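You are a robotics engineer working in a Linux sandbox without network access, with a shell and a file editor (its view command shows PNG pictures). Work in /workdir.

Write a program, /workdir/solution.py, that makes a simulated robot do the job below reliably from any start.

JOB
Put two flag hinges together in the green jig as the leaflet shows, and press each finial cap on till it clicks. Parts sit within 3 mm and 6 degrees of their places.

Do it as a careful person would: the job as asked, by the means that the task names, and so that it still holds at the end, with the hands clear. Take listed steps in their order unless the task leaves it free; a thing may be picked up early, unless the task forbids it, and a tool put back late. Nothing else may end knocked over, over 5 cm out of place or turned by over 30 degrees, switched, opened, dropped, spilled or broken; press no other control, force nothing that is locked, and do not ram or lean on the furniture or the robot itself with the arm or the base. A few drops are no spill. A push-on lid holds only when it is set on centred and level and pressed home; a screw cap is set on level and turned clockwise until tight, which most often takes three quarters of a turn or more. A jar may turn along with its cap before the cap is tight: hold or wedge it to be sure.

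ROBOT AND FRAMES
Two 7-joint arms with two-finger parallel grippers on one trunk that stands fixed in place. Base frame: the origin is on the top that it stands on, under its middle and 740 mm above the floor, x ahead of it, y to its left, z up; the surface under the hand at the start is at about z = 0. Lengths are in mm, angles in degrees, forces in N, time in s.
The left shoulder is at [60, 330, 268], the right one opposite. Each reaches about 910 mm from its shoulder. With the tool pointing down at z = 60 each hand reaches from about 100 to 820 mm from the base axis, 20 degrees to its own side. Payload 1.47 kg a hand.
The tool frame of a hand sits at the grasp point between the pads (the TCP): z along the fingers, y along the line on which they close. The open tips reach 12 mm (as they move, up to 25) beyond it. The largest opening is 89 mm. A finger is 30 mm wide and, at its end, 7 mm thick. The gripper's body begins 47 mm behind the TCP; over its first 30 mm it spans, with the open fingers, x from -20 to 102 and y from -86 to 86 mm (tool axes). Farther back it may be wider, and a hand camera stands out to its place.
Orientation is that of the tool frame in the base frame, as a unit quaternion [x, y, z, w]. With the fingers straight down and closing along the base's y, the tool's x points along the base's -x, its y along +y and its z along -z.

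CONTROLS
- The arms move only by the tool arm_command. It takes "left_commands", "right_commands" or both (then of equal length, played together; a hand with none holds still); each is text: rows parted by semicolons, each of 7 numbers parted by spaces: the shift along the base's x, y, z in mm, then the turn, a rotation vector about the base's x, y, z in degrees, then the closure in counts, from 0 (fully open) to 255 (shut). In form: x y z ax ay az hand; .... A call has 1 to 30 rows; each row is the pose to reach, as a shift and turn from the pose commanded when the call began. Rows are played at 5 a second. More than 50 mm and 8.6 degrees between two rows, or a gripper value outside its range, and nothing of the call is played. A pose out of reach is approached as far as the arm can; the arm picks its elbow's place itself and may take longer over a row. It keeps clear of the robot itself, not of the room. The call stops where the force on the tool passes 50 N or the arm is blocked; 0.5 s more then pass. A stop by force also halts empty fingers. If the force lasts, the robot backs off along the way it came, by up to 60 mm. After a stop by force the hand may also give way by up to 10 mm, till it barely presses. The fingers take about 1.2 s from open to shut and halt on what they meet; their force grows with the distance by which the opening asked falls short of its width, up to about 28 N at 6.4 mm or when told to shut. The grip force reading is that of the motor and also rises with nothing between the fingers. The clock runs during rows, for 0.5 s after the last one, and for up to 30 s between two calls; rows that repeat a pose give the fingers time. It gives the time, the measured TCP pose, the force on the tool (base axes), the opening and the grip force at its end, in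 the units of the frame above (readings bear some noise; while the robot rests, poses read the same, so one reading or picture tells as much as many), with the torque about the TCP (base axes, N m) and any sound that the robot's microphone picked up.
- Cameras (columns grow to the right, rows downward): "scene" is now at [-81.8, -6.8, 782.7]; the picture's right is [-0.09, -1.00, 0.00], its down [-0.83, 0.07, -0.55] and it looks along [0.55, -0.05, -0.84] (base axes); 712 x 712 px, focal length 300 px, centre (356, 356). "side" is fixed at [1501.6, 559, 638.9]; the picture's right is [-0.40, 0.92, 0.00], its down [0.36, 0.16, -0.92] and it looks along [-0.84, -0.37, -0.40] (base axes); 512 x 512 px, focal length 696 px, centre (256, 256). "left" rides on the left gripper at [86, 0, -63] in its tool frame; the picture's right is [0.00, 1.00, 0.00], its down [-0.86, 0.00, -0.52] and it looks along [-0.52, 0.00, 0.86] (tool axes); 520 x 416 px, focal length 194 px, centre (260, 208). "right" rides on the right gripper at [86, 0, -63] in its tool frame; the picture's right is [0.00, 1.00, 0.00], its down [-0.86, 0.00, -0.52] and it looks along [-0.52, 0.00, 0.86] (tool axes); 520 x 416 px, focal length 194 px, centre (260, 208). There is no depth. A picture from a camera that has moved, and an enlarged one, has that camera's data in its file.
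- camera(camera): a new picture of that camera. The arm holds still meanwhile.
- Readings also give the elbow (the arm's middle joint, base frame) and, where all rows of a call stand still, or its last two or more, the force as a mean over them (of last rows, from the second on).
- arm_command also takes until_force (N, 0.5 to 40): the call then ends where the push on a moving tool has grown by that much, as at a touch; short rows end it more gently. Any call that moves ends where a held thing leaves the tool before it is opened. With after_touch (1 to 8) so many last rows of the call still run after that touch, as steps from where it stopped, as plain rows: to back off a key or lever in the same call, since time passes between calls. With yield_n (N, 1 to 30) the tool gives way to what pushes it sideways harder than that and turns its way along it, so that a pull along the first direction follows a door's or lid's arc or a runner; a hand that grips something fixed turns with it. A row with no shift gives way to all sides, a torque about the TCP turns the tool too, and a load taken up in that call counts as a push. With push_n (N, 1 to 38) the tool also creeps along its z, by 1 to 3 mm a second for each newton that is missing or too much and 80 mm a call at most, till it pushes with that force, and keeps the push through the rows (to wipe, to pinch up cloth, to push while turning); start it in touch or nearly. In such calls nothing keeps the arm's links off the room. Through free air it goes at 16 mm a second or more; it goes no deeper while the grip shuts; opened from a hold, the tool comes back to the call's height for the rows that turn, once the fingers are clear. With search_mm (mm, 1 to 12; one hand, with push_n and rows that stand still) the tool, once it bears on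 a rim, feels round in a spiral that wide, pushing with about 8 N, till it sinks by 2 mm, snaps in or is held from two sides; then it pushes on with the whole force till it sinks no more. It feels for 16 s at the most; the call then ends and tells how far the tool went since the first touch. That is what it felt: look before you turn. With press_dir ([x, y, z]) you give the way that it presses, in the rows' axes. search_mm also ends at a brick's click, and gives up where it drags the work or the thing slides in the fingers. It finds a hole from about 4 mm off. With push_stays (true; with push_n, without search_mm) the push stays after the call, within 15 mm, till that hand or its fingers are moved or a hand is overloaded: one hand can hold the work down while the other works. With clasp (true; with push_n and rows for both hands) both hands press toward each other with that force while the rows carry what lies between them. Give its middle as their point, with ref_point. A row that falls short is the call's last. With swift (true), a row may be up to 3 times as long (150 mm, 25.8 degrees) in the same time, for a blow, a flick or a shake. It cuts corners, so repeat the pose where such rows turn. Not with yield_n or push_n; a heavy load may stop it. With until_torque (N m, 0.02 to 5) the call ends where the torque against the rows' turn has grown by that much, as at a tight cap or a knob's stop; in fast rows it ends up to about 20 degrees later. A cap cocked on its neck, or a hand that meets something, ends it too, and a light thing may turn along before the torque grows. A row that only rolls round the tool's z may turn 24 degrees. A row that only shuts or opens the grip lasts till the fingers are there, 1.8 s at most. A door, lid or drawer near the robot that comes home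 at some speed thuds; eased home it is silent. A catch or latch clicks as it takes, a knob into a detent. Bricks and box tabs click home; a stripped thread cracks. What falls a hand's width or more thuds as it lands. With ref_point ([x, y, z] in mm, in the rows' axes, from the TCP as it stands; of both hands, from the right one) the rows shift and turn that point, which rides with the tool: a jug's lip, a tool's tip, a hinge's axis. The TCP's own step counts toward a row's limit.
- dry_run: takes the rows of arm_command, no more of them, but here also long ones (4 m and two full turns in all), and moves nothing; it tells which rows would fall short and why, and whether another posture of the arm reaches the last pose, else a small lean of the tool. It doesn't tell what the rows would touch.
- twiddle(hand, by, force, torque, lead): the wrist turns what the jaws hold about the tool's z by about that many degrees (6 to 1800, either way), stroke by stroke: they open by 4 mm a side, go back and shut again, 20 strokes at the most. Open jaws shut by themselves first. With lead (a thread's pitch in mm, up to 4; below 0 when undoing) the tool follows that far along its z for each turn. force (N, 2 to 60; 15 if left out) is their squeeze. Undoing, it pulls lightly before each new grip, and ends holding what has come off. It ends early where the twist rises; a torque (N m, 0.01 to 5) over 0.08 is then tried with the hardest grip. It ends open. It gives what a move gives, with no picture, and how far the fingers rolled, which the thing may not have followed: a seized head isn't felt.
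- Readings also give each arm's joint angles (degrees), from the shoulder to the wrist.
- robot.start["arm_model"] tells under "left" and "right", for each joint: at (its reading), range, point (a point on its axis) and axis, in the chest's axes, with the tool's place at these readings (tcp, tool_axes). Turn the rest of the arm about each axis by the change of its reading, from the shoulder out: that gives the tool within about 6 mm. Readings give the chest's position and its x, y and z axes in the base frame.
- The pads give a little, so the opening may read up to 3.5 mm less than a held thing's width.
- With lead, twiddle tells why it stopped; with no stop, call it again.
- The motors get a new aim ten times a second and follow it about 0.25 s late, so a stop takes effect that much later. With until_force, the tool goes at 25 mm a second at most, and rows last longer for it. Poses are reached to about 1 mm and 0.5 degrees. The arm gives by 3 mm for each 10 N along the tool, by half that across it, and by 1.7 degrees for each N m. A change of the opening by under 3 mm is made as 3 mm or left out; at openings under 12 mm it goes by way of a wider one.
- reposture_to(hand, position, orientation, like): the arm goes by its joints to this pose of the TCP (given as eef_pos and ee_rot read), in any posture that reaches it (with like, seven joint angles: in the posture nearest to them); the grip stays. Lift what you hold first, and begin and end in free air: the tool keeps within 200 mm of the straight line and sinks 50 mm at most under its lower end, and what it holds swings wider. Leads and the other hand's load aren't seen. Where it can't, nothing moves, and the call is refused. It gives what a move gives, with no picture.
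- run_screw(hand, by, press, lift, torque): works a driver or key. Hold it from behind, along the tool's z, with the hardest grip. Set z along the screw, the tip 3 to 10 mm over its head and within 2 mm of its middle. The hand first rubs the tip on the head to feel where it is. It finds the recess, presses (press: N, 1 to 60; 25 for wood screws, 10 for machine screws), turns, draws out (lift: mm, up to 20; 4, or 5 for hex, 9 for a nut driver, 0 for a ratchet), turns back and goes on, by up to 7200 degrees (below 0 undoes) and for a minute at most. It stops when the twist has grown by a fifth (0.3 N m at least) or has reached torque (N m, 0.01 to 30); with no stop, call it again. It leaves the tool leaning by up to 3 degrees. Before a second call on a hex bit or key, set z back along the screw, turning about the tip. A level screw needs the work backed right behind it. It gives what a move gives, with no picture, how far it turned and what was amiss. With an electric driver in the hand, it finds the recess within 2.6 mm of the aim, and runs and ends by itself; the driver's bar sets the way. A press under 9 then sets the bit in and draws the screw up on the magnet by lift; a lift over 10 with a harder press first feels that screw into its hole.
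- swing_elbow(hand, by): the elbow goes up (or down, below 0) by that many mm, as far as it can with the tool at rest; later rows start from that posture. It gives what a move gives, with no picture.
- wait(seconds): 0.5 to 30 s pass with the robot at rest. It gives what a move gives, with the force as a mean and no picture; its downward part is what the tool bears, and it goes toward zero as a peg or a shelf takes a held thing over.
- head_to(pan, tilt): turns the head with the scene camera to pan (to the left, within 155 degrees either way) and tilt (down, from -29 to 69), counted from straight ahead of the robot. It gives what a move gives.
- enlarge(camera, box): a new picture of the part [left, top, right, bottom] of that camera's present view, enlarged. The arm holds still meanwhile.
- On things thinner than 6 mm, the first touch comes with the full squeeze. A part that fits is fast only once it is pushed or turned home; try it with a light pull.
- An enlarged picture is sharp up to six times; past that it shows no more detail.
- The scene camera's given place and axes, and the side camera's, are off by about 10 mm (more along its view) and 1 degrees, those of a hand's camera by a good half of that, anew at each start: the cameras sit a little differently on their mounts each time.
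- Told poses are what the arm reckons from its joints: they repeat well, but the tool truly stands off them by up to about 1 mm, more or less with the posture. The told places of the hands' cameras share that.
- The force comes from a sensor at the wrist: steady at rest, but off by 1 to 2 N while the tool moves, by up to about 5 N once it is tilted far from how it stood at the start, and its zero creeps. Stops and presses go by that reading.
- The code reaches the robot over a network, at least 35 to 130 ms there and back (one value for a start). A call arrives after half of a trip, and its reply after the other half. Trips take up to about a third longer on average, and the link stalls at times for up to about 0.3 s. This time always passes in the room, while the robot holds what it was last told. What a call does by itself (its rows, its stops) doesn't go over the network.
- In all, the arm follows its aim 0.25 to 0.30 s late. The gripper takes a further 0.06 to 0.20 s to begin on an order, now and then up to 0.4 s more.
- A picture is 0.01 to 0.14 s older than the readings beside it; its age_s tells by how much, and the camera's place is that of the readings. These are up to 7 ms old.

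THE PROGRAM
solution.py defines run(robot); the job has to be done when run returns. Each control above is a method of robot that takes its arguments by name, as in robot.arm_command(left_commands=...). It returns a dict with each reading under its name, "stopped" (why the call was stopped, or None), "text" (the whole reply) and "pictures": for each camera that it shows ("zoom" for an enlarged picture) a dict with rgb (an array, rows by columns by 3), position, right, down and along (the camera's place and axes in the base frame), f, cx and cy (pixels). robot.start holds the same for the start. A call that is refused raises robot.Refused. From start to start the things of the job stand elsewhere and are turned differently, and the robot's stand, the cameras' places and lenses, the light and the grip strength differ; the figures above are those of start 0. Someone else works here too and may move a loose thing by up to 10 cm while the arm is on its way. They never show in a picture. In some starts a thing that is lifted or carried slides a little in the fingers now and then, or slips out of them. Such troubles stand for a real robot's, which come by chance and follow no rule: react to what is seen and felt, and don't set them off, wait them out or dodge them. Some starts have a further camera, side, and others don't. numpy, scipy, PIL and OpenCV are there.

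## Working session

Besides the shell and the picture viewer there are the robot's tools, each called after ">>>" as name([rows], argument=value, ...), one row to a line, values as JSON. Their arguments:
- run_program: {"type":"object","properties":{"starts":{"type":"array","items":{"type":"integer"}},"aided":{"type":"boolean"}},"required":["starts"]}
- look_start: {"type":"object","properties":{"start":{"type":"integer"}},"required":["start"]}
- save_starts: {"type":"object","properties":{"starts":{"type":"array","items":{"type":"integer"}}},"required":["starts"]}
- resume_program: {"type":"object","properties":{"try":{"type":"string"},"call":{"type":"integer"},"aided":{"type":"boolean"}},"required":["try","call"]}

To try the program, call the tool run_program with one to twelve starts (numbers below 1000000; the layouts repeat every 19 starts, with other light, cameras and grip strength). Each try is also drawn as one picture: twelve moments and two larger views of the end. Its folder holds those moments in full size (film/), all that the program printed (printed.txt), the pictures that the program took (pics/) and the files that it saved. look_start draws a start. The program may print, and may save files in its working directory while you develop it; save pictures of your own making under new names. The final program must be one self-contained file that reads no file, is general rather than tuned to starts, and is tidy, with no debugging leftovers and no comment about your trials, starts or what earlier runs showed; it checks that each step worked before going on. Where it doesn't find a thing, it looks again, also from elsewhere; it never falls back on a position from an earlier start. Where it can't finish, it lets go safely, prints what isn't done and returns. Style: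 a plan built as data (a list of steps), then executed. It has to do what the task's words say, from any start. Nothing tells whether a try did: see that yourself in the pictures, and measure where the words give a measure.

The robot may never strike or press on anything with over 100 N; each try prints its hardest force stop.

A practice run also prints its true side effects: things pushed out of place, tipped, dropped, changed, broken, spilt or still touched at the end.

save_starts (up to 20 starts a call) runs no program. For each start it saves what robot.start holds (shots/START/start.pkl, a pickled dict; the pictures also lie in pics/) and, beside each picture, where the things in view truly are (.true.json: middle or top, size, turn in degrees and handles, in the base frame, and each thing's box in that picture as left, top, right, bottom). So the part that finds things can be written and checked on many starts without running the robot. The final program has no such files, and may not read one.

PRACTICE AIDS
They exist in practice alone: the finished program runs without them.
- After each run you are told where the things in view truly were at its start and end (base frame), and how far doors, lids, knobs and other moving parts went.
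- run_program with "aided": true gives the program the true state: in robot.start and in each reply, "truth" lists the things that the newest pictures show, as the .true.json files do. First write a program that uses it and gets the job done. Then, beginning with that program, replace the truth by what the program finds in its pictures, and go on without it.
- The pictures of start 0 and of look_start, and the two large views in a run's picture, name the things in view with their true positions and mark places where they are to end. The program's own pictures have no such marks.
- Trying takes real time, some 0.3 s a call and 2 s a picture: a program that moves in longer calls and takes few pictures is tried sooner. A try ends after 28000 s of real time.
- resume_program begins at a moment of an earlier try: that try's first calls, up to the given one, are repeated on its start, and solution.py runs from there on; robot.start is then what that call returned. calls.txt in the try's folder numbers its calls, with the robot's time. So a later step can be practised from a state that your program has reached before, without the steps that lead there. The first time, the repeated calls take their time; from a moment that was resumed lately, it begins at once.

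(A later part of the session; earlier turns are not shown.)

```bash
cd /workdir && ls . src dev runs && wc -l src/* dev/*.py
```

```text
.:
data
dev
pics
runs
shots
solution.py
src
start0

dev:
base.py
build.sh
cal0.pkl
cal1.pkl
cmp.py
e_fix.py
kin.py
leaflet.png
lib.py
links.py
links.txt
m0.png
m1.png
m2.png
meas1.py
meas2.py
meas3.py
meas4.py
meas5.py
mo.py
mont.py
probe_old.py
rec.py
rect.py
t_survey.py
tab.py
v.png
v2.png

runs:
002_start5
004_start0
005_start0
006_start19
006_start20
006_start21
006_start22
006_start23
006_start24
006_start25
006_start26
006_start27
006_start28
007_start29
007_start30
007_start31
007_start32
007_start33
007_start34
007_start35
007_start36
007_start37
008_start4
009_start38
009_start41
009_start43
009_start46
009_start48
009_start49
009_start50
009_start51
009_start53
009_start55

src:
p0_head.py
p1_geometry.py
p2_shapes.py
p3_fitting.py
p4_finding.py
p5_robot.py
p6_motion.py
   10 src/p0_head.py
  318 src/p1_geometry.py
  148 src/p2_shapes.py
  235 src/p3_fitting.py
  182 src/p4_finding.py
  181 src/p5_robot.py
  167 src/p6_motion.py
   49 dev/base.py
   13 dev/cmp.py
    8 dev/e_fix.py
   33 dev/kin.py
   85 dev/lib.py
   23 dev/links.py
   34 dev/meas1.py
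   41 dev/meas2.py
   48 dev/meas3.py
   34 dev/meas4.py
   32 dev/meas5.py
   12 dev/mo.py
    9 dev/mont.py
  101 dev/probe_old.py
   36 dev/rec.py
   20 dev/rect.py
   22 dev/t_survey.py
   11 dev/tab.py
 1852 total
```

```bash
cd /workdir && cat src/p0_head.py src/p1_geometry.py src/p2_shapes.py
```

```text
"""Puts two flag hinges together in the green jig."""

import itertools
from contextlib import suppress
from dataclasses import dataclass
from functools import cached_property, lru_cache

import cv2
import numpy as np
from scipy.spatial.transform import Rotation


# ---------------------------------------------------------------- poses and shapes

X, Y, Z = np.eye(3)


def unit(v):
    v = np.asarray(v, float)
    return v / np.maximum(np.linalg.norm(v, axis=-1, keepdims=True), 1e-9)


def pose(place=(0, 0, 0), axes=None):
    """A 4 x 4 pose from a place and a rotation matrix."""
    T = np.eye(4)
    T[:3, 3] = place
    if axes is not None:
        T[:3, :3] = axes
    return T


def shift(x=0.0, y=0.0, z=0.0):
    return pose((x, y, z))


def turn(axis, degrees):
    return pose(axes=cv2.Rodrigues(unit(axis) * np.radians(degrees))[0])


def inverse(T):
    return pose(-T[:3, 3] @ T[:3, :3], T[:3, :3].T)


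def carry(T, points):
    """Points given in the frame T, in the frame that T is given in."""
    return np.asarray(points, float) @ T[:3, :3].T + T[:3, 3]


def frame(place, z, x):
    """The pose with this z axis whose x axis comes nearest to x."""
    z = unit(z)
    y = unit(np.cross(z, x))
    return pose(place, np.column_stack([np.cross(y, z), y, z]))


def heading(v):
    return np.degrees(np.arctan2(v[1], v[0]))


def angle_between(a, b):
    return np.degrees(np.arccos(np.clip(unit(a) @ unit(b), -1, 1)))


def rotation_vector(A, B):
    """The turn in degrees, about the outer axes, that takes pose A to pose B."""
    return Rotation.from_matrix(B[:3, :3] @ A[:3, :3].T).as_rotvec(degrees=True)


def distance(A, B):
    return float(np.linalg.norm(A[:3, 3] - B[:3, 3]))


def between(A, B, step):
    """Poses on the straight way from A to B, at most step mm and 8 degrees apart; the last is B."""
    spin = rotation_vector(A, B)
    count = max(1, int(np.ceil(max(distance(A, B) / step, np.linalg.norm(spin) / 8))))
    return [pose(A[:3, 3] + (B[:3, 3] - A[:3, 3]) * part, cv2.Rodrigues(np.radians(spin * part))[0] @ A[:3, :3])
            for part in np.arange(1, count + 1) / count]


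@dataclass
class Solid:
    """A box, or a tube about its z axis: what blocks sight and motion."""
    at: np.ndarray
    half: np.ndarray
    round: bool = False
    bore: float = 0.0

    def clearance(self, points):
        q = np.abs((points - self.at[:3, 3]) @ self.at[:3, :3])
        if self.round:
            q = np.stack([np.hypot(q[..., 0], q[..., 1]), q[..., 2]], -1) - self.half[1:]
        else:
            q -= self.half
        outside = np.maximum(q, 0)
        return np.sqrt((outside * outside).sum(-1)) + np.minimum(q.max(-1), 0)

    @cached_property
    def corners(self):
        count, reach = (16, 1.0) if self.round else (4, np.sqrt(2))
        angles = np.pi / 4 + 2 * np.pi * np.arange(count) / count
        return carry(self.at, self.half * [(reach * np.cos(a), reach * np.sin(a), z) for a in angles for z in (-1, 1)])

    def skin(self, spacing):
        """Points all over its surface, no farther apart than spacing."""
        ticks = [np.linspace(-1, 1, max(int(np.ceil(2 * h / spacing)), 2 * self.round) + 1) for h in self.half]
        grid = np.stack(np.meshgrid(*ticks), -1).reshape(-1, 3)
        grid = grid[np.abs(grid).max(1) > 0.999]
        if self.round:
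            grid[:, :2] = unit(grid[:, :2]) * np.abs(grid[:, :2]).max(1, keepdims=True)
        return carry(self.at, grid * self.half)

    def hides(self, points, eye, grow):
        """Which of the points this solid, grown a little, hides from the eye."""
        p = (points - self.at[:3, 3]) @ self.at[:3, :3]
        d = (eye - points) @ self.at[:3, :3] + 1e-9
        half = self.half + grow
        ends = np.stack([(-half - p) / d, (half - p) / d])
        near, far = ends.min(0), ends.max(0)
        if not self.round:
            return np.maximum(near.max(1), 0) < np.minimum(far.min(1), 1)
        a, b, c = (d[:, :2] ** 2).sum(1), (p * d)[:, :2].sum(1), (p[:, :2] ** 2).sum(1)

        def span(radius):
            root = np.sqrt(np.maximum(b * b - a * (c - radius ** 2), 0))
            return (-b - root) / a, (-b + root) / a

        enter, leave = span(half[0])
        enter = np.maximum(np.maximum(enter, near[:, 2]), 0)
        leave = np.minimum(np.minimum(leave, far[:, 2]), 1)
        hidden = enter < leave
        if self.bore:
            bore_enter, bore_leave = span(self.bore - grow)
            hidden &= (enter < bore_enter) | (leave > bore_leave)
        return hidden


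class Shape:
    """A thing's solids and the edges that show in a picture of it."""

    def __init__(self, spacing):
        self.spacing = spacing
        self.solids = []
        self.creases = np.zeros((0, 4, 3))      # point, tangent, the normals of both faces
        self.flanks = np.zeros((0, 6))          # axis x, axis y, radius, z, normal r, normal z

    def steps(self, length, least=1):
        count = max(least, int(length / self.spacing + 0.37))
        return (np.arange(count)[:, None] + 0.5) / count

    def crease(self, points, tangents, normal_a, normal_b, at=np.eye(4)):
        rows = np.stack(np.broadcast_arrays(points, tangents, normal_a, normal_b), 1) @ at[:3, :3].T
        rows[:, 0] += at[:3, 3]
        self.creases = np.concatenate([self.creases, rows])

    def line(self, a, b, normal_a, normal_b, at=np.eye(4)):
        a, b = np.array(a, float), np.array(b, float)
        self.crease(a + (b - a) * self.steps(np.linalg.norm(b - a)), unit(b - a), normal_a, normal_b, at)
        return self

    def circle(self, radius, normal_a, normal_b, at):
        """A crease round the z axis of at; the normals are given as (radial, z)."""
        angle = 2 * np.pi * self.steps(2 * np.pi * radius, 8)
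        out = np.cos(angle) * X + np.sin(angle) * Y
        self.crease(radius * out, np.cross(Z, out), normal_a[0] * out + normal_a[1] * Z,
                    normal_b[0] * out + normal_b[1] * Z, at)
        return self

    def lathe(self, profile, sharp, x=0.0, y=0.0):
        """Edges of a turned profile of (radius, z), anticlockwise; sharp lists its creases."""
        profile = np.array(profile, float)
        runs = np.roll(profile, -1, 0) - profile
        normals = unit(runs[:, ::-1] * [1, -1])
        for i in sharp:
            self.circle(profile[i, 0], normals[i - 1], normals[i], shift(x, y, profile[i, 1]))
        for corner, run, normal in zip(profile, runs, normals):
            if normal[0] > 0.3:
                rows = [[x, y, *p, *normal] for p in corner + run * self.steps(np.linalg.norm(run))]
                self.flanks = np.concatenate([self.flanks, rows])
        return self

    def prism(self, x0, x1, section, at=np.eye(4), foot=True):
        """Edges of an anticlockwise (y, z) section drawn out along x; its first side is its foot."""
        corners = np.array([[0, y, z] for y, z in section], float)
        normals = unit(np.cross(np.roll(corners, -1, 0) - corners, X))
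        for i, corner in enumerate(corners):
            after = corners[(i + 1) % len(corners)]
            if foot or i > 1:
                self.line(corner + x0 * X, corner + x1 * X, normals[i - 1], normals[i], at)
            if foot or i > 0:
                self.line(corner + x0 * X, after + x0 * X, normals[i], -X, at)
                self.line(corner + x1 * X, after + x1 * X, normals[i], X, at)
        return self

    def block(self, low, high, at=np.eye(4)):
        low, high = np.array(low, float), np.array(high, float)
        self.solids.append(Solid(at @ pose((low + high) / 2), np.abs(high - low) / 2))
        return self

    def box(self, low, high, at=np.eye(4)):
        """A block with its edges."""
        (x0, y0, z0), (x1, y1, z1) = low, high
        return self.block(low, high, at).prism(x0, x1, [(y0, z0), (y1, z0), (y1, z1), (y0, z1)], at)

    def tube(self, radius, z0, z1, bore=0.0, at=np.eye(4)):
        half = np.array([radius, radius, (z1 - z0) / 2])
        self.solids.append(Solid(at @ shift(z=(z0 + z1) / 2), half, True, bore))
        return self

    def rod(self, a, b, radius):
        run = np.subtract(b, a)
        return self.tube(radius, 0, np.linalg.norm(run), at=frame(a, run, (0.53, 0.67, 0.19)))

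    @cached_property
    def bounds(self):
        """The box round all solids."""
        corners = np.concatenate([solid.corners for solid in self.solids])
        return Solid(pose((corners.min(0) + corners.max(0)) / 2), np.ptp(corners, axis=0) / 2)

    @cached_property
    def radius(self):
        return float(np.linalg.norm(self.bounds.half))

    @lru_cache(maxsize=64)
    def skin(self, spacing):
        return np.concatenate([s.skin(spacing) for s in self.solids])

    def clearance(self, points):
        return np.min([s.clearance(points) for s in self.solids], 0)

    def hides(self, points, eye, grow):
        return np.any([s.hides(points, eye, grow) for s in self.solids], 0)

    def edges(self, eye):
        """All edge points and tangents for this eye, and which of them it sees."""
        points, tangents, normal_a, normal_b = self.creases.transpose(1, 0, 2)
        sight = unit(eye - points)
        facing = np.maximum((sight * normal_a).sum(1), (sight * normal_b).sum(1)) > 0.03
        found = [(points, tangents, facing)]
        x, y, radius, z, normal_r, normal_z = self.flanks.T
        reach = np.hypot(eye[0] - x, eye[1] - y) + 1e-9
        cosine = (radius - normal_z * (eye[2] - z) / normal_r) / reach
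        for side in (-1, 1):
            angle = np.arctan2(eye[1] - y, eye[0] - x) + side * np.arccos(np.clip(cosine, -1, 1))
            c, s = np.cos(angle), np.sin(angle)
            found.append((np.column_stack([x + radius * c, y + radius * s, z]),
                          np.column_stack([-normal_z * c, -normal_z * s, normal_r]), np.abs(cosine) < 0.9))
        points, tangents, facing = (np.concatenate(column) for column in zip(*found))
        return points, tangents, facing & ~self.hides(points, eye, -0.08)


@dataclass(eq=False)
class Kind:
    """What is known of a sort of thing. A part's frame lies at the middle of its axis, z along it."""
    name: str
    shape: Shape
    count: int = 1
    height: float = 0.0
    reversible: bool = False                    # it is the same either way up
    round: bool = False                         # it is the same at any turn about its axis
    rests: tuple = ()                           # its poses at rest on a top, the upright one first
    tint: tuple = ()                            # weights of log red, green, blue by which it stands out


@dataclass(eq=False)
class Thing:
    kind: Kind
    at: np.ndarray
    score: float = 0.0

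    @property
    def shape(self):
        return self.kind.shape

    @property
    def middle(self):
        return carry(self.at, self.shape.bounds.at[:3, 3])

    def placed(self, at):
        return Thing(self.kind, at, self.score)

    def clearance(self, points):
        return self.shape.clearance(carry(inverse(self.at), points))

    def hides(self, points, eye, grow=0.5):
        rays, middle = eye - points, self.middle
        along = np.clip(((middle - points) * rays).sum(1) / (rays * rays).sum(1), 0, 1)
        near = np.linalg.norm(points + along[:, None] * rays - middle, axis=1) < self.shape.radius + grow
        if near.any():
            local = inverse(self.at)
            near[near] = self.shape.hides(carry(local, points[near]), carry(local, eye), grow)
        return near


def obstacle(shape, at=np.eye(4)):
    return Thing(Kind("robot", shape), at)


def clearance(points, obstacles, enough):
    """Each point's distance from the table and the obstacles; exact only up to enough."""
    found = points[..., 2].copy()
    for thing in obstacles:
        local, box = carry(inverse(thing.at), points), thing.shape.bounds
        near = (np.abs(local - box.at[:3, 3]) < box.half + enough).all(-1)
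        if near.any():
            found[near] = np.minimum(found[near], thing.shape.clearance(local[near]))
    return found


class Cloud:
    """Points on a moving body, in groups that each need so much room."""

    def __init__(self, *groups):
        self.points = np.concatenate([points for points, _ in groups])
        self.needs = np.concatenate([np.full(len(points), need) for points, need in groups])
        cells, cell_of = np.unique(np.round(self.points / 16), axis=0, return_inverse=True)
        self.cells, self.cell_of = 16 * cells, cell_of.ravel()

    def room(self, poses, obstacles, enough):
        """The room that is to spare at each pose, up to enough."""
        axes, places = poses[:, :3, :3], poses[:, :3, 3]
        enough_for_all = enough + self.needs.max()
        coarse = clearance(self.cells @ axes.transpose(0, 2, 1) + places[:, None], obstacles, enough_for_all + 14)
        i, j = np.nonzero(coarse[:, self.cell_of] - 14 - self.needs < enough)
        points = np.einsum("nij,nj->ni", axes[i], self.points[j]) + places[i]
        room = np.full(len(poses), float(enough))
        np.minimum.at(room, i, clearance(points, obstacles, enough_for_all) - self.needs[j])
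        return room


# ---------------------------------------------------------------- the things of the job

JIG_TOP, SOCKET_FLOOR, SOCKET_X = 17.0, 8.0, 68.0
PIN_HEAD = 10.0
PIN_HOLES, WASHER_PEGS = [(-72, -35, 4), (-22, -35, 4)], [(30, -35, 26), (78, -35, 26)]


def jig_shape():
    shape = Shape(3).box((-140, -32, 0), (140, 32, JIG_TOP))
    for end in (np.eye(4), turn(Z, 180)):
        for x0, x1 in ((108, 126), (-126, -108)):
            shape.block((x0, 2, JIG_TOP), (x1, 11, 30), end).block((x0, 4.2, JIG_TOP), (x1, 11, 34), end)
            shape.prism(x0, x1, [(2, JIG_TOP), (11, JIG_TOP), (11, 34), (4.2, 34), (2, 30)], end)
        shape.block((-28, 2, JIG_TOP), (28, 11, 78), end).block((-28, 4.2, JIG_TOP), (28, 11, 82), end)
        shape.circle(9.4, (0, 1), (-1, 0), end @ shift(SOCKET_X, 0, JIG_TOP))
        for y in (-22, 22):
            shape.circle(6.4, (0, 1), (1, 0), end @ shift(128, y, 18.5))
    half = [(11, JIG_TOP), (11, 82), (4.2, 82), (2, 78), (2, 64.5)]
    shape.prism(-28, 28, [(-11, JIG_TOP), *half, *((-y, z) for y, z in half[:0:-1])])
    return shape.block((-28, -11, JIG_TOP), (28, 11, 64.5))


def pin_board_shape():
    shape = Shape(3).box((-100, -70, 0), (100, 70, 16))
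    for x, y, _ in PIN_HOLES:
        shape.circle(10, (0, 1), (-1, 0), shift(x, y, 16))
    for x, y, z in WASHER_PEGS:
        shape.tube(8, 16, z, at=shift(x, y)).tube(4.5, z, 33, at=shift(x, y))
        shape.circle(4.5, (0, 1), (1, 0), shift(x, y, 33))
    return shape


def leaf_board_shape():
    shape = Shape(3).box((-100, -70, 0), (100, 70, 12))
    for x, y in itertools.product((-75, 20), (-40, 40)):
        shape.tube(4, 12, 26, at=shift(x, y)).lathe([(0, 12), (4, 12), (4, 26), (0, 26)], [1, 2], x, y)
    return shape


def leaflet_shape():
    shape = Shape(6).box((-210, 0, -3), (210, 297, 0), shift(0, -96, 2) @ turn(X, 62))
    return shape.block((-210, -90, 0), (210, 97, 3)).block((-30, 0, 0), (30, 97, 170))


def pin_shape():
    foot, neck, tip = -55.5, PIN_HEAD - 55.5, 55.5
    profile = [(0, foot), (8.5, foot), (9, foot + 0.5), (9, neck - 0.5), (8.5, neck), (5, neck),
               (5, tip - 1.6), (3.5, tip), (0, tip)]
    shape = Shape(1.2).tube(9, foot + 0.5, neck - 0.5).tube(8.5, foot, neck)
    return shape.tube(5, neck, tip - 1.6).tube(3.5, tip - 1.6, tip).lathe(profile, [2, 3, 5, 6, 7])


def leaf_shape():
    shape = Shape(1.2).tube(9, -20, 20, 6.1).tube(9, -19.2, 19.2, 5.3).box((8.8, -1.5, -20), (56, 1.5, 20))
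    shape.lathe([(6.1, -20), (9, -20), (9, 20), (6.1, 20), (5.3, 19.2), (5.3, -19.2)], range(6))
    for (x, z), side in itertools.product([(29, 0), (43, 11), (43, -11)], (-1, 1)):
        shape.circle(2.95, (0, 1), (-1, 0), shift(x, 1.5 * side, z) @ turn(X, -90 * side))
    return shape


def ring_shape():
    half = [(11, 1.73), (11, 3.5), (10.5, 4), (6.1, 4), (5.3, 3.2)]
    shape = Shape(1.2).tube(10.5, -4, 4, 6.1).tube(11, -3.5, 3.5, 6.1).tube(11, -3.2, 3.2, 5.3)
    return shape.lathe([*half, *((r, -z) for r, z in half[::-1])], range(10))


def washer_shape():
    return Shape(1.2).tube(11, -2, 2, 5.9).lathe([(5.9, -2), (11, -2), (11, 2), (5.9, 2)], range(4))


def cap_shape():
    profile = [(6.1, -14), (9, -14), (9, -5), (9, -0.3), (4.7, 1.5), (6.8, 4.2), (7.5, 7), (6.9, 9.8),
               (5.15, 12.4), (0, 14), (0, -4), (6.1, -4)]
    shape = Shape(1.2).tube(9, -14, -0.3).tube(4.7, -0.3, 12.4).tube(6.8, 4.2, 9.8).tube(2, 12, 14)
    return shape.lathe(profile, range(4))


def trunk_shapes():
    """The robot's fixed parts: the camera mast and the feet of both arms."""
    yield Shape(1).tube(52, 0, 86).block((-135, -28, 84), (71, 28, 107)).block((-135, -40, 48), (0, 60, 107))
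    yield Shape(1).rod((0, 0, 106), (-165, 0, 700), 24)
    for y in (-330, 330):
        foot = Shape(1).tube(65, 0, 12, at=shift(60, y)).tube(48, 0, 190, at=shift(60, y))
        yield foot.block((-55, y - 28, 0), (60, y + 28, 70))


def finger_reach(gap):
    """How far the fingertips stand beyond the TCP at this opening."""
    return np.sqrt(55 ** 2 - (gap / 2 - 9) ** 2) - 29.9


def finger_frames(gap):
    """Each finger's frame: at its tip, in its pad's face, with y outward."""
    return [pose((0, side * gap / 2, finger_reach(gap)), np.diag([1.0, side, 1.0])) for side in (-1, 1)]


@lru_cache(maxsize=64)
def fingers_shape(gap):
    shape = Shape(0.7).line((19, -20, -47.12), (19, 20, -47.12), X, X)
    for at in finger_frames(gap):
        shape.block((-15, 0, -38.5), (15, 2, -1.42), at).block((-15.6, 2, -40), (15.6, 6.9, -2.4), at)
        shape.block((-12.5, 2, -2.4), (12.5, 6.9, 0), at).block((-8, 6.9, -40), (8, 13.8, -6.5), at)
        shape.line((-15, 0, -35), (-15, 0, -5), -Y, -Y, at).line((-11, 0, -1.42), (11, 0, -1.42), -Y, -Y, at)
        shape.line((15.6, 2.5, -2.38), (15.6, 5.5, -2.38), X, X, at).line((16, 6.9, -30), (16, 6.9, -4), X, X, at)
        shape.line((-16, 2.5, -40), (-16, 4, -40), -Z, -Z, at).line((16, 2.5, -40.1), (16, 5.5, -40.1), -Z, -Z, at)
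        shape.line((8, 13.8, -30), (8, 13.8, -11), X, X, at)
    return shape


@lru_cache(maxsize=64)
def gripper_shape(gap):
    """The gripper behind its fingers, with its camera."""
    knuckle = 53 + 0.4 * gap
    shape = Shape(1).block((-17, -knuckle, -100), (17, knuckle, finger_reach(gap) - 64))
    for at in finger_frames(gap):
        shape.block((-14, 5, -52), (14, 22, -40.5), at).block((-17, 5, -66), (17, 36, -50), at)
    shape.block((-19, -45, -77), (19, 45, -47.2)).block((-30, -52, -110), (30, 52, -77))
    shape.block((-39, -52, -150), (39, 52, -110)).block((-56, -17, -121), (-30, 17, -82))
    shape.block((88, -16, -103), (106, 16, -63)).block((70, -16, -106), (112, 16, -76))
    return shape.block((38, -16, -132), (70, 16, -92))


def on_side(height, slope=0.0):
    """At rest with the axis along x, sloping down by some degrees."""
    return shift(z=height) @ turn(Y, 90 + slope)


GREEN, WOOD, LIGHT = (-2.4, 4, -1.6), (2.5, 0, -2.5), (1.2, 1.2, 1.2)
JIG = Kind("jig", jig_shape(), tint=GREEN)
PIN_BOARD = Kind("pin board", pin_board_shape(), tint=WOOD)
LEAF_BOARD = Kind("leaf board", leaf_board_shape(), tint=WOOD)
LEAFLET = Kind("leaflet", leaflet_shape(), tint=LIGHT)
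TRUNK = [obstacle(shape) for shape in trunk_shapes()]
HEAD = obstacle(Shape(1).tube(110, 660, 840), shift(-140, 0))

PIN = Kind("pin", pin_shape(), 2, 111, round=True, rests=(shift(z=55.5), on_side(7.1, 2.3)))
LEAF = Kind("leaf", leaf_shape(), 4, 40, reversible=True, rests=(shift(z=20), on_side(9) @ turn(Z, 82.3)))
RING = Kind("thrust ring", ring_shape(), 2, 8, reversible=True, round=True, rests=(shift(z=4), on_side(11)))
WASHER = Kind("washer", washer_shape(), 2, 4, reversible=True, round=True, rests=(shift(z=2), on_side(11)))
CAP = Kind("cap", cap_shape(), 2, 28, round=True, rests=(shift(z=14), on_side(9)))
PARTS = (PIN, LEAF, RING, WASHER, CAP)

# Where a part stands in a hole or hangs on a peg, and not on a top.
NESTS = {(PIN_BOARD, PIN): [(x, y, z + PIN.height / 2) for x, y, z in PIN_HOLES],
         (PIN_BOARD, WASHER): [(x, y, z + WASHER.height / 2) for x, y, z in WASHER_PEGS],
         (JIG, PIN): [(x, 0, SOCKET_FLOOR + PIN.height / 2) for x in (-SOCKET_X, SOCKET_X)]}
```

```bash
cd /workdir && cat src/p3_fitting.py src/p4_finding.py
```

```text
# ---------------------------------------------------------------- fitting shapes to pictures

class Mount:
    """How a camera truly sits, in the frame in which it is said to sit."""

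    def __init__(self):
        self.error = np.eye(4)


class View:
    """One picture with its camera, and the parts of the robot that stood in it."""

    def __init__(self, picture, mount, robot_parts=()):
        self.rgb = np.ascontiguousarray(picture["rgb"])
        self.size = np.array(self.rgb.shape[1::-1])
        self.f = picture["f"]
        self.centre = np.array([picture["cx"], picture["cy"]]) - 0.5
        self.told = frame(picture["position"], picture["along"], picture["right"])
        self.mount = mount
        self.robot_parts = list(robot_parts)
        self.tints = {}

    @property
    def at(self):
        return self.told @ self.mount.error

    @property
    def eye(self):
        return self.at[:3, 3]

    @cached_property
    def tones(self):
        """The picture smoothed, on a scale on which dark edges count as much as light ones."""
        return cv2.GaussianBlur(np.sqrt(self.rgb.astype(np.float32) + 6) * 20, (0, 0), 0.8)

    @cached_property
    def grain(self):
        """The usual step in tone between neighbouring pixels where there is no edge."""
        steps = np.sqrt((np.diff(self.tones[::4], axis=1) ** 2).mean(-1))
        return max(float(np.percentile(steps, 40)), 0.25)

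    def project(self, points):
        p = carry(inverse(self.at), points)
        return p[..., :2] / np.maximum(p[..., 2:], 1.0) * self.f + self.centre

    def scale(self, point):
        """Pixels for each millimetre at a point."""
        return self.f / max(carry(inverse(self.at), point)[2], 1.0)

    def rays(self, pixels):
        xy = (np.asarray(pixels, float) - self.centre) / self.f
        return np.concatenate([xy, np.ones_like(xy[..., :1])], -1) @ self.at[:3, :3].T

    def on_level(self, pixels, z):
        rays = self.rays(pixels)
        return self.eye + rays * (z - self.eye[2]) / np.minimum(rays[..., 2:], -1e-3)

    def silhouette(self, things):
        """The pixels that these things cover."""
        covered = np.zeros(self.size[::-1], np.uint8)
        for thing in things:
            for solid in thing.shape.solids:
                corners = carry(thing.at, solid.corners)
                corners = corners[(corners - self.eye) @ self.at[:3, 2] > 12]
                if len(corners) > 2:
                    cv2.fillConvexPoly(covered, cv2.convexHull(self.project(corners).round().astype(np.int32)), 1)
        return covered

    @cached_property
    def free(self):
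        """The pixels that lie neither on the robot nor on the picture's border."""
        return np.pad(self.silhouette(self.robot_parts)[3:-3, 3:-3] == 0, 3)

    def tinted(self, tint):
        """How much of a tint each free pixel has."""
        if tint not in self.tints:
            shades = cv2.GaussianBlur(np.log(self.rgb + 8.0) @ tint, (0, 0), 0.9)
            self.tints[tint] = np.where(self.free, shades, np.nan).astype(np.float32)
        return self.tints[tint]

    def sample(self, image, points):
        columns, rows = np.moveaxis(np.clip(self.project(points).round(), 0, self.size - 1).astype(int), -1, 0)
        return image[rows, columns]

    def sees(self, points, others=()):
        seen = self.sample(self.free, points)
        for other in others:
            seen[seen] = ~other.hides(points[seen], self.eye)
        return seen

    def screens(self, thing, others):
        """Those of the others that may hide some of a thing."""
        sight = thing.middle - self.eye
        return [other for other in others if other is not thing and np.linalg.norm(
            np.cross(unit(sight), other.middle - self.eye)) < other.shape.radius + thing.shape.radius]

    def outline(self, thing, others=()):
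        """A thing's edges in view: points, pixels, normals in the picture, and weights."""
        points, tangents, seen = thing.shape.edges(carry(inverse(thing.at), self.eye))
        points, tangents = carry(thing.at, points[seen]), tangents[seen] @ thing.at[:3, :3].T
        seen = self.sees(points, others)
        points, tangents = points[seen], tangents[seen]
        pixels = self.project(points)
        normals = unit(self.project(points + 0.1 * tangents) - pixels)[:, ::-1] * [1, -1]
        weights = np.linalg.norm(np.cross(tangents, unit(points - self.eye)), axis=1)
        return points, pixels, normals, weights

    def steps_across(self, pixels, normals, reach):
        """Edges met along each normal: how far off they lie and how clear they are (0 to 1)."""
        offsets = np.arange(-reach - 2, reach + 3)
        along = np.array([-3, -1.5, 0, 1.5, 3])[:, None, None, None] * (normals[:, None, ::-1] * [1, -1])
        grid = (pixels[:, None] + offsets[:, None] * normals[:, None] + along).astype(np.float32)
        lines = np.stack([cv2.remap(self.tones, g, None, cv2.INTER_LINEAR, borderMode=cv2.BORDER_REPLICATE)
                          for g in grid])
        tones = lines.mean(0)
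        slope = np.sqrt(((tones[:, 2:] - tones[:, :-2]) ** 2).mean(-1)) / 2
        askew = np.sqrt(((lines[3] - lines[1]) ** 2).mean(-1))[:, 2:-2] / 3
        before, peak, after = slope[:, :-2], slope[:, 1:-1], slope[:, 2:]
        fine = (after - before) / (2 * np.maximum(2 * peak - before - after, 1e-6))
        clear = np.clip((peak / self.grain - 1.0) / 2.0, 0, 1) * np.clip(2.0 - 2.5 * askew / (peak + 1e-6), 0, 1)
        return offsets[2:-2] + np.clip(fine, -0.5, 0.5), clear * ((peak > before) & (peak >= after))

    def misfit(self, pixels, normals, blur):
        """How far off the edge that belongs to each point lies, and the trust in that."""
        offsets, clear = self.steps_across(pixels, normals, int(2.5 * blur + 1))
        likely = clear * np.exp(-0.5 * (offsets / blur) ** 2)
        total = likely.sum(1)
        return (likely * offsets).sum(1) / (total + 1e-9), total / (total + 0.25)

    def support(self, thing, others=(), slack=1.0):
        """The length of a thing's edges that the picture bears out, and the length in view."""
        _, pixels, normals, weights = self.outline(thing, self.screens(thing, others))
        if not len(pixels):
            return 0.0, 0.0
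        offsets, clear = self.steps_across(pixels, normals, int(2 * slack + 1))
        met = (clear * np.exp(-0.5 * (offsets / slack) ** 4)).max(1)
        return float(met @ weights) * thing.shape.spacing, float(weights.sum()) * thing.shape.spacing


def agreement(views, thing, others=(), slack=1.0):
    """The share of a thing's edges that the views bear out; low where little of it is in view."""
    met, shown = np.sum([view.support(thing, others, slack) for view in views], 0)
    return met / max(shown, 0.8 * thing.shape.radius * len(views) ** 0.5)


FREE = (20, 20, 20, 20, 20, 20)
FIXED = (1e-4,) * 6
ON_TOP = (20, 20, 1e-4, 1e-4, 1e-4, 10)
ON_TOP_NEARLY = (20, 20, 1.0, 0.1, 0.1, 10)


def nudge(twist, about):
    """The small motion (mm, radians) about a point, as a pose."""
    return pose(about + twist[:3], cv2.Rodrigues(twist[3:])[0]) @ pose(-about)


def fit(views, freedoms, others=(), mounts=None, blurs=(4, 3, 2, 1.5, 1, 0.8, 0.8)):
    """Moves things, and cameras on their mounts, till their edges lie on those in the views.

    freedoms and mounts tell for each how far it may go along and about three axes (mm, degrees).
    """
    unknowns = {**freedoms, **(mounts or {})}
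    slots = {unknown: slice(6 * i, 6 * i + 6) for i, unknown in enumerate(unknowns)}
    stiffness = np.concatenate([[*f[:3], *np.radians(f[3:])] for f in unknowns.values()]) ** -2.0
    gone = np.zeros(len(stiffness))
    sights = [(view, thing, view.screens(thing, others)) for view in views for thing in freedoms]
    for blur in blurs:
        system, pull = np.diag(stiffness), -stiffness * gone
        for view, thing, screens in sights:
            points, pixels, normals, weights = view.outline(thing, screens)
            if not len(points):
                continue
            misfit, trust = view.misfit(pixels, normals, blur)
            p = carry(inverse(view.at), points)
            slope = np.column_stack([normals, -(normals * p[:, :2]).sum(1) / p[:, 2]]) * view.f / p[:, 2:]
            outer = slope @ view.at[:3, :3].T
            rows = np.zeros((len(points), len(gone)))
            rows[:, slots[thing]] = np.hstack([outer, np.cross(points - thing.middle, outer)])
            if view.mount in slots:
                rows[:, slots[view.mount]] = -np.hstack([slope, np.cross(p, slope)])
            weighed = rows.T * trust * weights / blur ** 2
            system += weighed @ rows
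            pull += weighed @ misfit
        step = np.linalg.solve(system, pull)
        gone += step
        for thing in freedoms:
            thing.at = nudge(step[slots[thing]], thing.middle) @ thing.at
        for mount in mounts or ():
            mount.error = mount.error @ nudge(step[slots[mount]], np.zeros(3))


class EdgeMap:
    """Where edges of each of twelve directions lie in part of a view, at a coarser scale."""

    def __init__(self, view, middle, radius, density):
        self.view = view
        self.zoom = min(1.0, density / view.scale(middle))
        self.density = self.zoom * view.scale(middle)
        half = int(radius * self.density) + 4
        self.corner = np.round(view.project(middle) * self.zoom) - half
        tones = view.tones if self.zoom > 0.8 else cv2.GaussianBlur(view.tones, (0, 0), 0.5 / self.zoom)
        warp = np.column_stack([np.eye(2) * self.zoom, -self.corner])
        patch = cv2.warpAffine(tones, warp, (2 * half + 1,) * 2, borderMode=cv2.BORDER_REPLICATE)
        inside = cv2.warpAffine(np.ones(tones.shape[:2], np.float32), warp, (2 * half + 1,) * 2)
        dx, dy = cv2.Scharr(patch, -1, 1, 0, scale=1 / 32), cv2.Scharr(patch, -1, 0, 1, scale=1 / 32)
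        xx, xy, yy = (dx * dx).mean(-1), (dx * dy).mean(-1), (dy * dy).mean(-1)
        slope, direction = np.sqrt(xx + yy), 0.5 * np.arctan2(2 * xy, xx - yy)
        ridge = slope - 0.6 * cv2.GaussianBlur(slope, (0, 0), 1.5)
        clear = np.clip(ridge / max(view.grain * self.zoom ** 0.5, 0.6) - 0.4, 0, 1) * inside
        self.maps = np.stack([self.spread(clear * np.cos(direction - k * np.pi / 12) ** 16) for k in range(12)])

    @staticmethod
    def spread(response):
        response = response.astype(np.float32)
        return cv2.GaussianBlur(cv2.dilate(response, np.ones((2, 2))), (0, 0), 0.6)

    def slide(self, thing, reach, others=()):
        """Slides a thing level by up to reach mm to where its edges match best."""
        _, pixels, normals, weights = self.view.outline(thing, others)
        if weights.sum() * thing.shape.spacing < 0.8 * thing.shape.radius:
            return Thing(thing.kind, thing.at)
        span = int(reach * self.density + 0.5)
        windows = np.lib.stride_tricks.sliding_window_view(self.maps, (2 * span + 1,) * 2, (1, 2))
        some = slice(None, None, 1 + len(pixels) // 160)
        cell = np.round(pixels[some] * self.zoom - self.corner + 0.5).astype(int) - span
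        cell = np.clip(cell, 0, windows.shape[1] - 1)
        direction = np.round(np.arctan2(normals[some, 1], normals[some, 0]) * 12 / np.pi).astype(int) % 12
        share = (weights[some] / weights[some].sum()).astype(np.float32)
        scores = np.einsum("i,ijk->jk", share, windows[direction, cell[:, 1], cell[:, 0]])
        _, score, _, best = cv2.minMaxLoc(scores)
        middle = thing.middle
        moved = self.view.on_level(self.view.project(middle) + (np.array(best) - span) / self.zoom, middle[2])
        return Thing(thing.kind, pose(moved - middle) @ thing.at, score)


# ---------------------------------------------------------------- finding things in pictures

def level_poses(places):
    """Poses on the table for rows of x, y and heading."""
    poses = np.tile(np.eye(4), (len(places), 1, 1))
    poses[:, :2, 3] = places[:, :2]
    poses[:, :3, :3] = Rotation.from_rotvec(places[:, 2:] * Z, degrees=True).as_matrix()
    return poses


def grid(*ticks):
    return np.stack(np.meshgrid(*ticks), -1).reshape(-1, len(ticks)).astype(float)


def contrast(views, kind, places, inset):
    """How well a fixture's tint ends just where its face would end, for rows of x, y and heading."""
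    face = kind.shape.solids[0]
    rim = [((s, side, 1), side * Y) for side in (-1, 1) for s in (-0.8, -0.4, 0, 0.4, 0.8)]
    rim += [((side, s, 1), side * X) for side in (-1, 1) for s in (-0.6, 0, 0.6)]
    pairs = carry(face.at, [[face.half * point + way * inset * out for point, out in rim] for way in (-1, 1)])
    poses = level_poses(places)
    inner, outer = pairs[:, None] @ poses[:, :3, :3].transpose(0, 2, 1) + poses[:, None, :3, 3]
    steps = np.array([view.sample(view.tinted(kind.tint), inner) - view.sample(view.tinted(kind.tint), outer)
                      for view in views])
    count = np.isfinite(steps).sum(0)
    steps = np.nansum(np.clip(steps, -0.5, 1), 0) / np.maximum(count, 1)
    return steps.sum(1) / np.maximum((count > 0).sum(1), 0.7 * len(rim))


def drawings(views, places):
    """The share of the leaflet's nine panels that would show some green, for rows of x, y and heading."""
    panels = grid((-135, 0, 135), (-110, -25, 60), (1,))[:, None] + grid((-36, -12, 12, 36), (-18, 0, 18), (0,))
    poses = level_poses(places) @ LEAFLET.shape.solids[0].at
    points = panels @ poses[:, None, :3, :3].transpose(0, 1, 3, 2) + poses[:, None, None, :3, 3]
    green, seen = False, False
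    for view in views:
        tint = view.sample(view.tinted(GREEN) - np.nanmedian(view.tinted(GREEN)), points)
        light = view.sample(view.tinted(LIGHT) - np.nanmedian(view.tinted(LIGHT)), points)
        green = green | ((tint > 0.25).any(-1) & (light > 0.7).any(-1))
        seen = seen | np.isfinite(tint).all(-1)
    return green.sum(1) / np.maximum((seen | green).sum(1), 6)


def locate(views, kind, middle, reach):
    """The likeliest places of a fixture within reach of a point, the best first."""
    def scores(places, insets):
        outline = np.mean([contrast(views, kind, places, inset) for inset in insets], 0)
        return 0.6 * outline + 0.4 * drawings(views, places) if kind is LEAFLET else outline

    ticks = np.arange(-reach, reach + 1, 28)
    places = grid(ticks, ticks, np.arange(0, 360 if kind is LEAFLET else 180, 12))
    places = places[np.hypot(places[:, 0], places[:, 1]) <= reach] + [*middle[:2], 0]
    places = places[np.argsort(-contrast(views, kind, places, 22))[:2000]]
    places = places[np.argsort(-scores(places, (22,)))]
    found = []
    while len(places) and len(found) < 10:
        best = places[0]
        places = places[(np.abs(places - best) > [45, 45, 20]).any(1)]
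        for step, inset in ((8, 14), (4, 7), (1.5, 4)):
            near = best + grid(*[np.arange(-4, 5) * step] * 3) * [1, 1, 0.3]
            near_scores = contrast(views, kind, near, inset)
            best = near[near_scores > near_scores.max() - 0.01].mean(0)
        found.append(Thing(kind, level_poses(best[None])[0], scores(best[None], (6, 12, 20))[0]))
    return sorted(found, key=lambda thing: -thing.score)


def merit(views, thing, others):
    """The length of a thing's edges that the views bear out, less most of the length that they lack."""
    met, shown = np.sum([view.support(thing, others) for view in views], 0)
    return met - 0.8 * (shown - met)


@lru_cache(maxsize=None)
def attitudes(kind):
    """The ways in which a part may stand, lie or lean on a top, each with its middle over the origin."""
    poses = list(kind.rests)
    if kind.round and kind is not PIN:
        poses += [turn(Y, lean) for lean in ((30, 60) if kind.reversible else (45, 68, 108))]
    found = []
    for at in poses:
        points = carry(at, kind.shape.skin(4))
        at = pose(-Thing(kind, at).middle * [1, 1, 0] - points[:, 2].min() * Z) @ at
        count = 1 if kind.round and at[2, 2] > 0.99 else int(1.25 * kind.shape.radius)
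        found += [turn(Z, 360 * i / count) @ at for i in range(count)]
    return found


def looks_like(view, part):
    """Whether a part has its colour: a washer is brass, a cap black, the rest steel."""
    points = view.outline(part)[0]
    shades = np.log(view.rgb + 8.0)
    inside = shades[(view.silhouette([part]) > 0) & view.free]
    if not len(points) or not len(inside):
        return False
    brass = np.percentile(inside[:, 1] - inside[:, 2], 55)
    light = np.percentile(inside.mean(1), 70) - np.median(shades.mean(-1)[view.free])
    return (brass > 0.42) == (part.kind is WASHER) and (light < 0.0 if part.kind is CAP else light > -0.35)


class Bench:
    """What is known of the things on the table."""

    def __init__(self):
        self.things = []
        self.mounted = {}       # seat -> the part that sits there

    def all(self, *kinds):
        return [thing for thing in self.things if thing.kind in kinds]

    def loose(self, *kinds):
        return [part for part in self.all(*kinds) if part not in self.mounted.values()]

    def missing(self):
        return [kind for kind in PARTS if len(self.all(kind)) < kind.count]

    @property
    def jig(self):
        return self.all(JIG)[0]

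    @property
    def tops(self):
        return self.all(JIG, PIN_BOARD, LEAF_BOARD)

    def nests(self, kind):
        return [carry(top.at, nest) for top in self.tops for nest in NESTS.get((top.kind, kind), ())]

    def settle(self, part, eye):
        """Moves a part along the line of sight to where it rests on what lies beneath it."""
        ray = unit(part.middle - eye)
        for nest in self.nests(part.kind):
            if part.at[2, 2] > 0.98 and np.linalg.norm(np.cross(nest - part.middle, ray)) < 4:
                part.at = pose(ray * (nest - part.middle)[2] / ray[2]) @ part.at
                return
        depths = np.arange(-40, 40, 0.5)
        points = carry(part.at, part.shape.skin(8)) + depths[:, None, None] * ray
        sunk = clearance(points, self.tops, 1).min(1) < -1.5
        part.at = pose(ray * (depths[np.argmax(sunk) if sunk.any() else -1] + 1.75 / ray[2])) @ part.at

    def strays(self, view):
        """Points on the bench at which the picture shows edges that nothing known accounts for."""
        scale = view.scale(view.on_level(view.size / 2, 10))
        tones = cv2.GaussianBlur(view.tones, (0, 0), max(0.45 * scale, 0.6))
        slope = np.sqrt(sum((cv2.Scharr(tones, -1, *way, scale=1 / 32) ** 2).mean(-1) for way in ((1, 0), (0, 1))))
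        known = view.silhouette([thing for thing in self.things if thing not in self.tops]) | ~view.free
        for top in self.tops:
            for pixel in view.outline(top)[1].round().astype(int):
                cv2.circle(known, tuple(pixel), int(scale), 1, -1)
        known = cv2.dilate(known, np.ones((2 * int(2 * scale + 1) + 1,) * 2))
        edges = (slope * scale > max(4.0, 2.5 * view.grain)) & (known == 0)
        crowd = cv2.GaussianBlur(edges.astype(np.float32), (0, 0), 7 * scale)
        rows, columns = np.nonzero((crowd > 0.07) & (crowd == cv2.dilate(crowd, np.ones((int(30 * scale),) * 2))))
        return view.on_level(np.column_stack([columns, rows]), 15)

    def recognise(self, view, point, kinds):
        """The part that best explains the picture round a point, or None."""
        edge_map = EdgeMap(view, point, 135, 1.1)
        others = [thing for thing in self.things if thing.clearance(point[None])[0] < 120]
        candidates = []
        for kind in kinds:
            guesses = [Thing(kind, at) for at in attitudes(kind)]
            for guess in guesses:
                guess.at = pose(view.on_level(view.project(point), guess.middle[2]) * [1, 1, 0]) @ guess.at
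            matches = [edge_map.slide(guess, 0.9 * kind.shape.radius) for guess in guesses]
            candidates += sorted(matches, key=lambda match: -match.score)[:3]
            candidates += [edge_map.slide(Thing(kind, pose(nest)), 3) for nest in self.nests(kind)
                           if np.linalg.norm((nest - point)[:2]) < 50]
        for part in candidates:
            self.settle(part, view.eye)
            fit([view], {part: ON_TOP}, others, blurs=(2, 1.2, 0.8))
        candidates = [part for part in candidates if looks_like(view, part) and not self.overlaps(part)]
        if not candidates:
            return None
        best = max(candidates, key=lambda part: merit([view], part, others))
        best.score = agreement([view], best, others)
        return best

    def overlaps(self, part):
        points = carry(part.at, part.shape.skin(4))
        points = part.middle + 0.8 * (points - part.middle)
        return any((other.clearance(points) < 0).mean() > 0.15 for other in self.all(*PARTS, LEAFLET) if other is not part)
```

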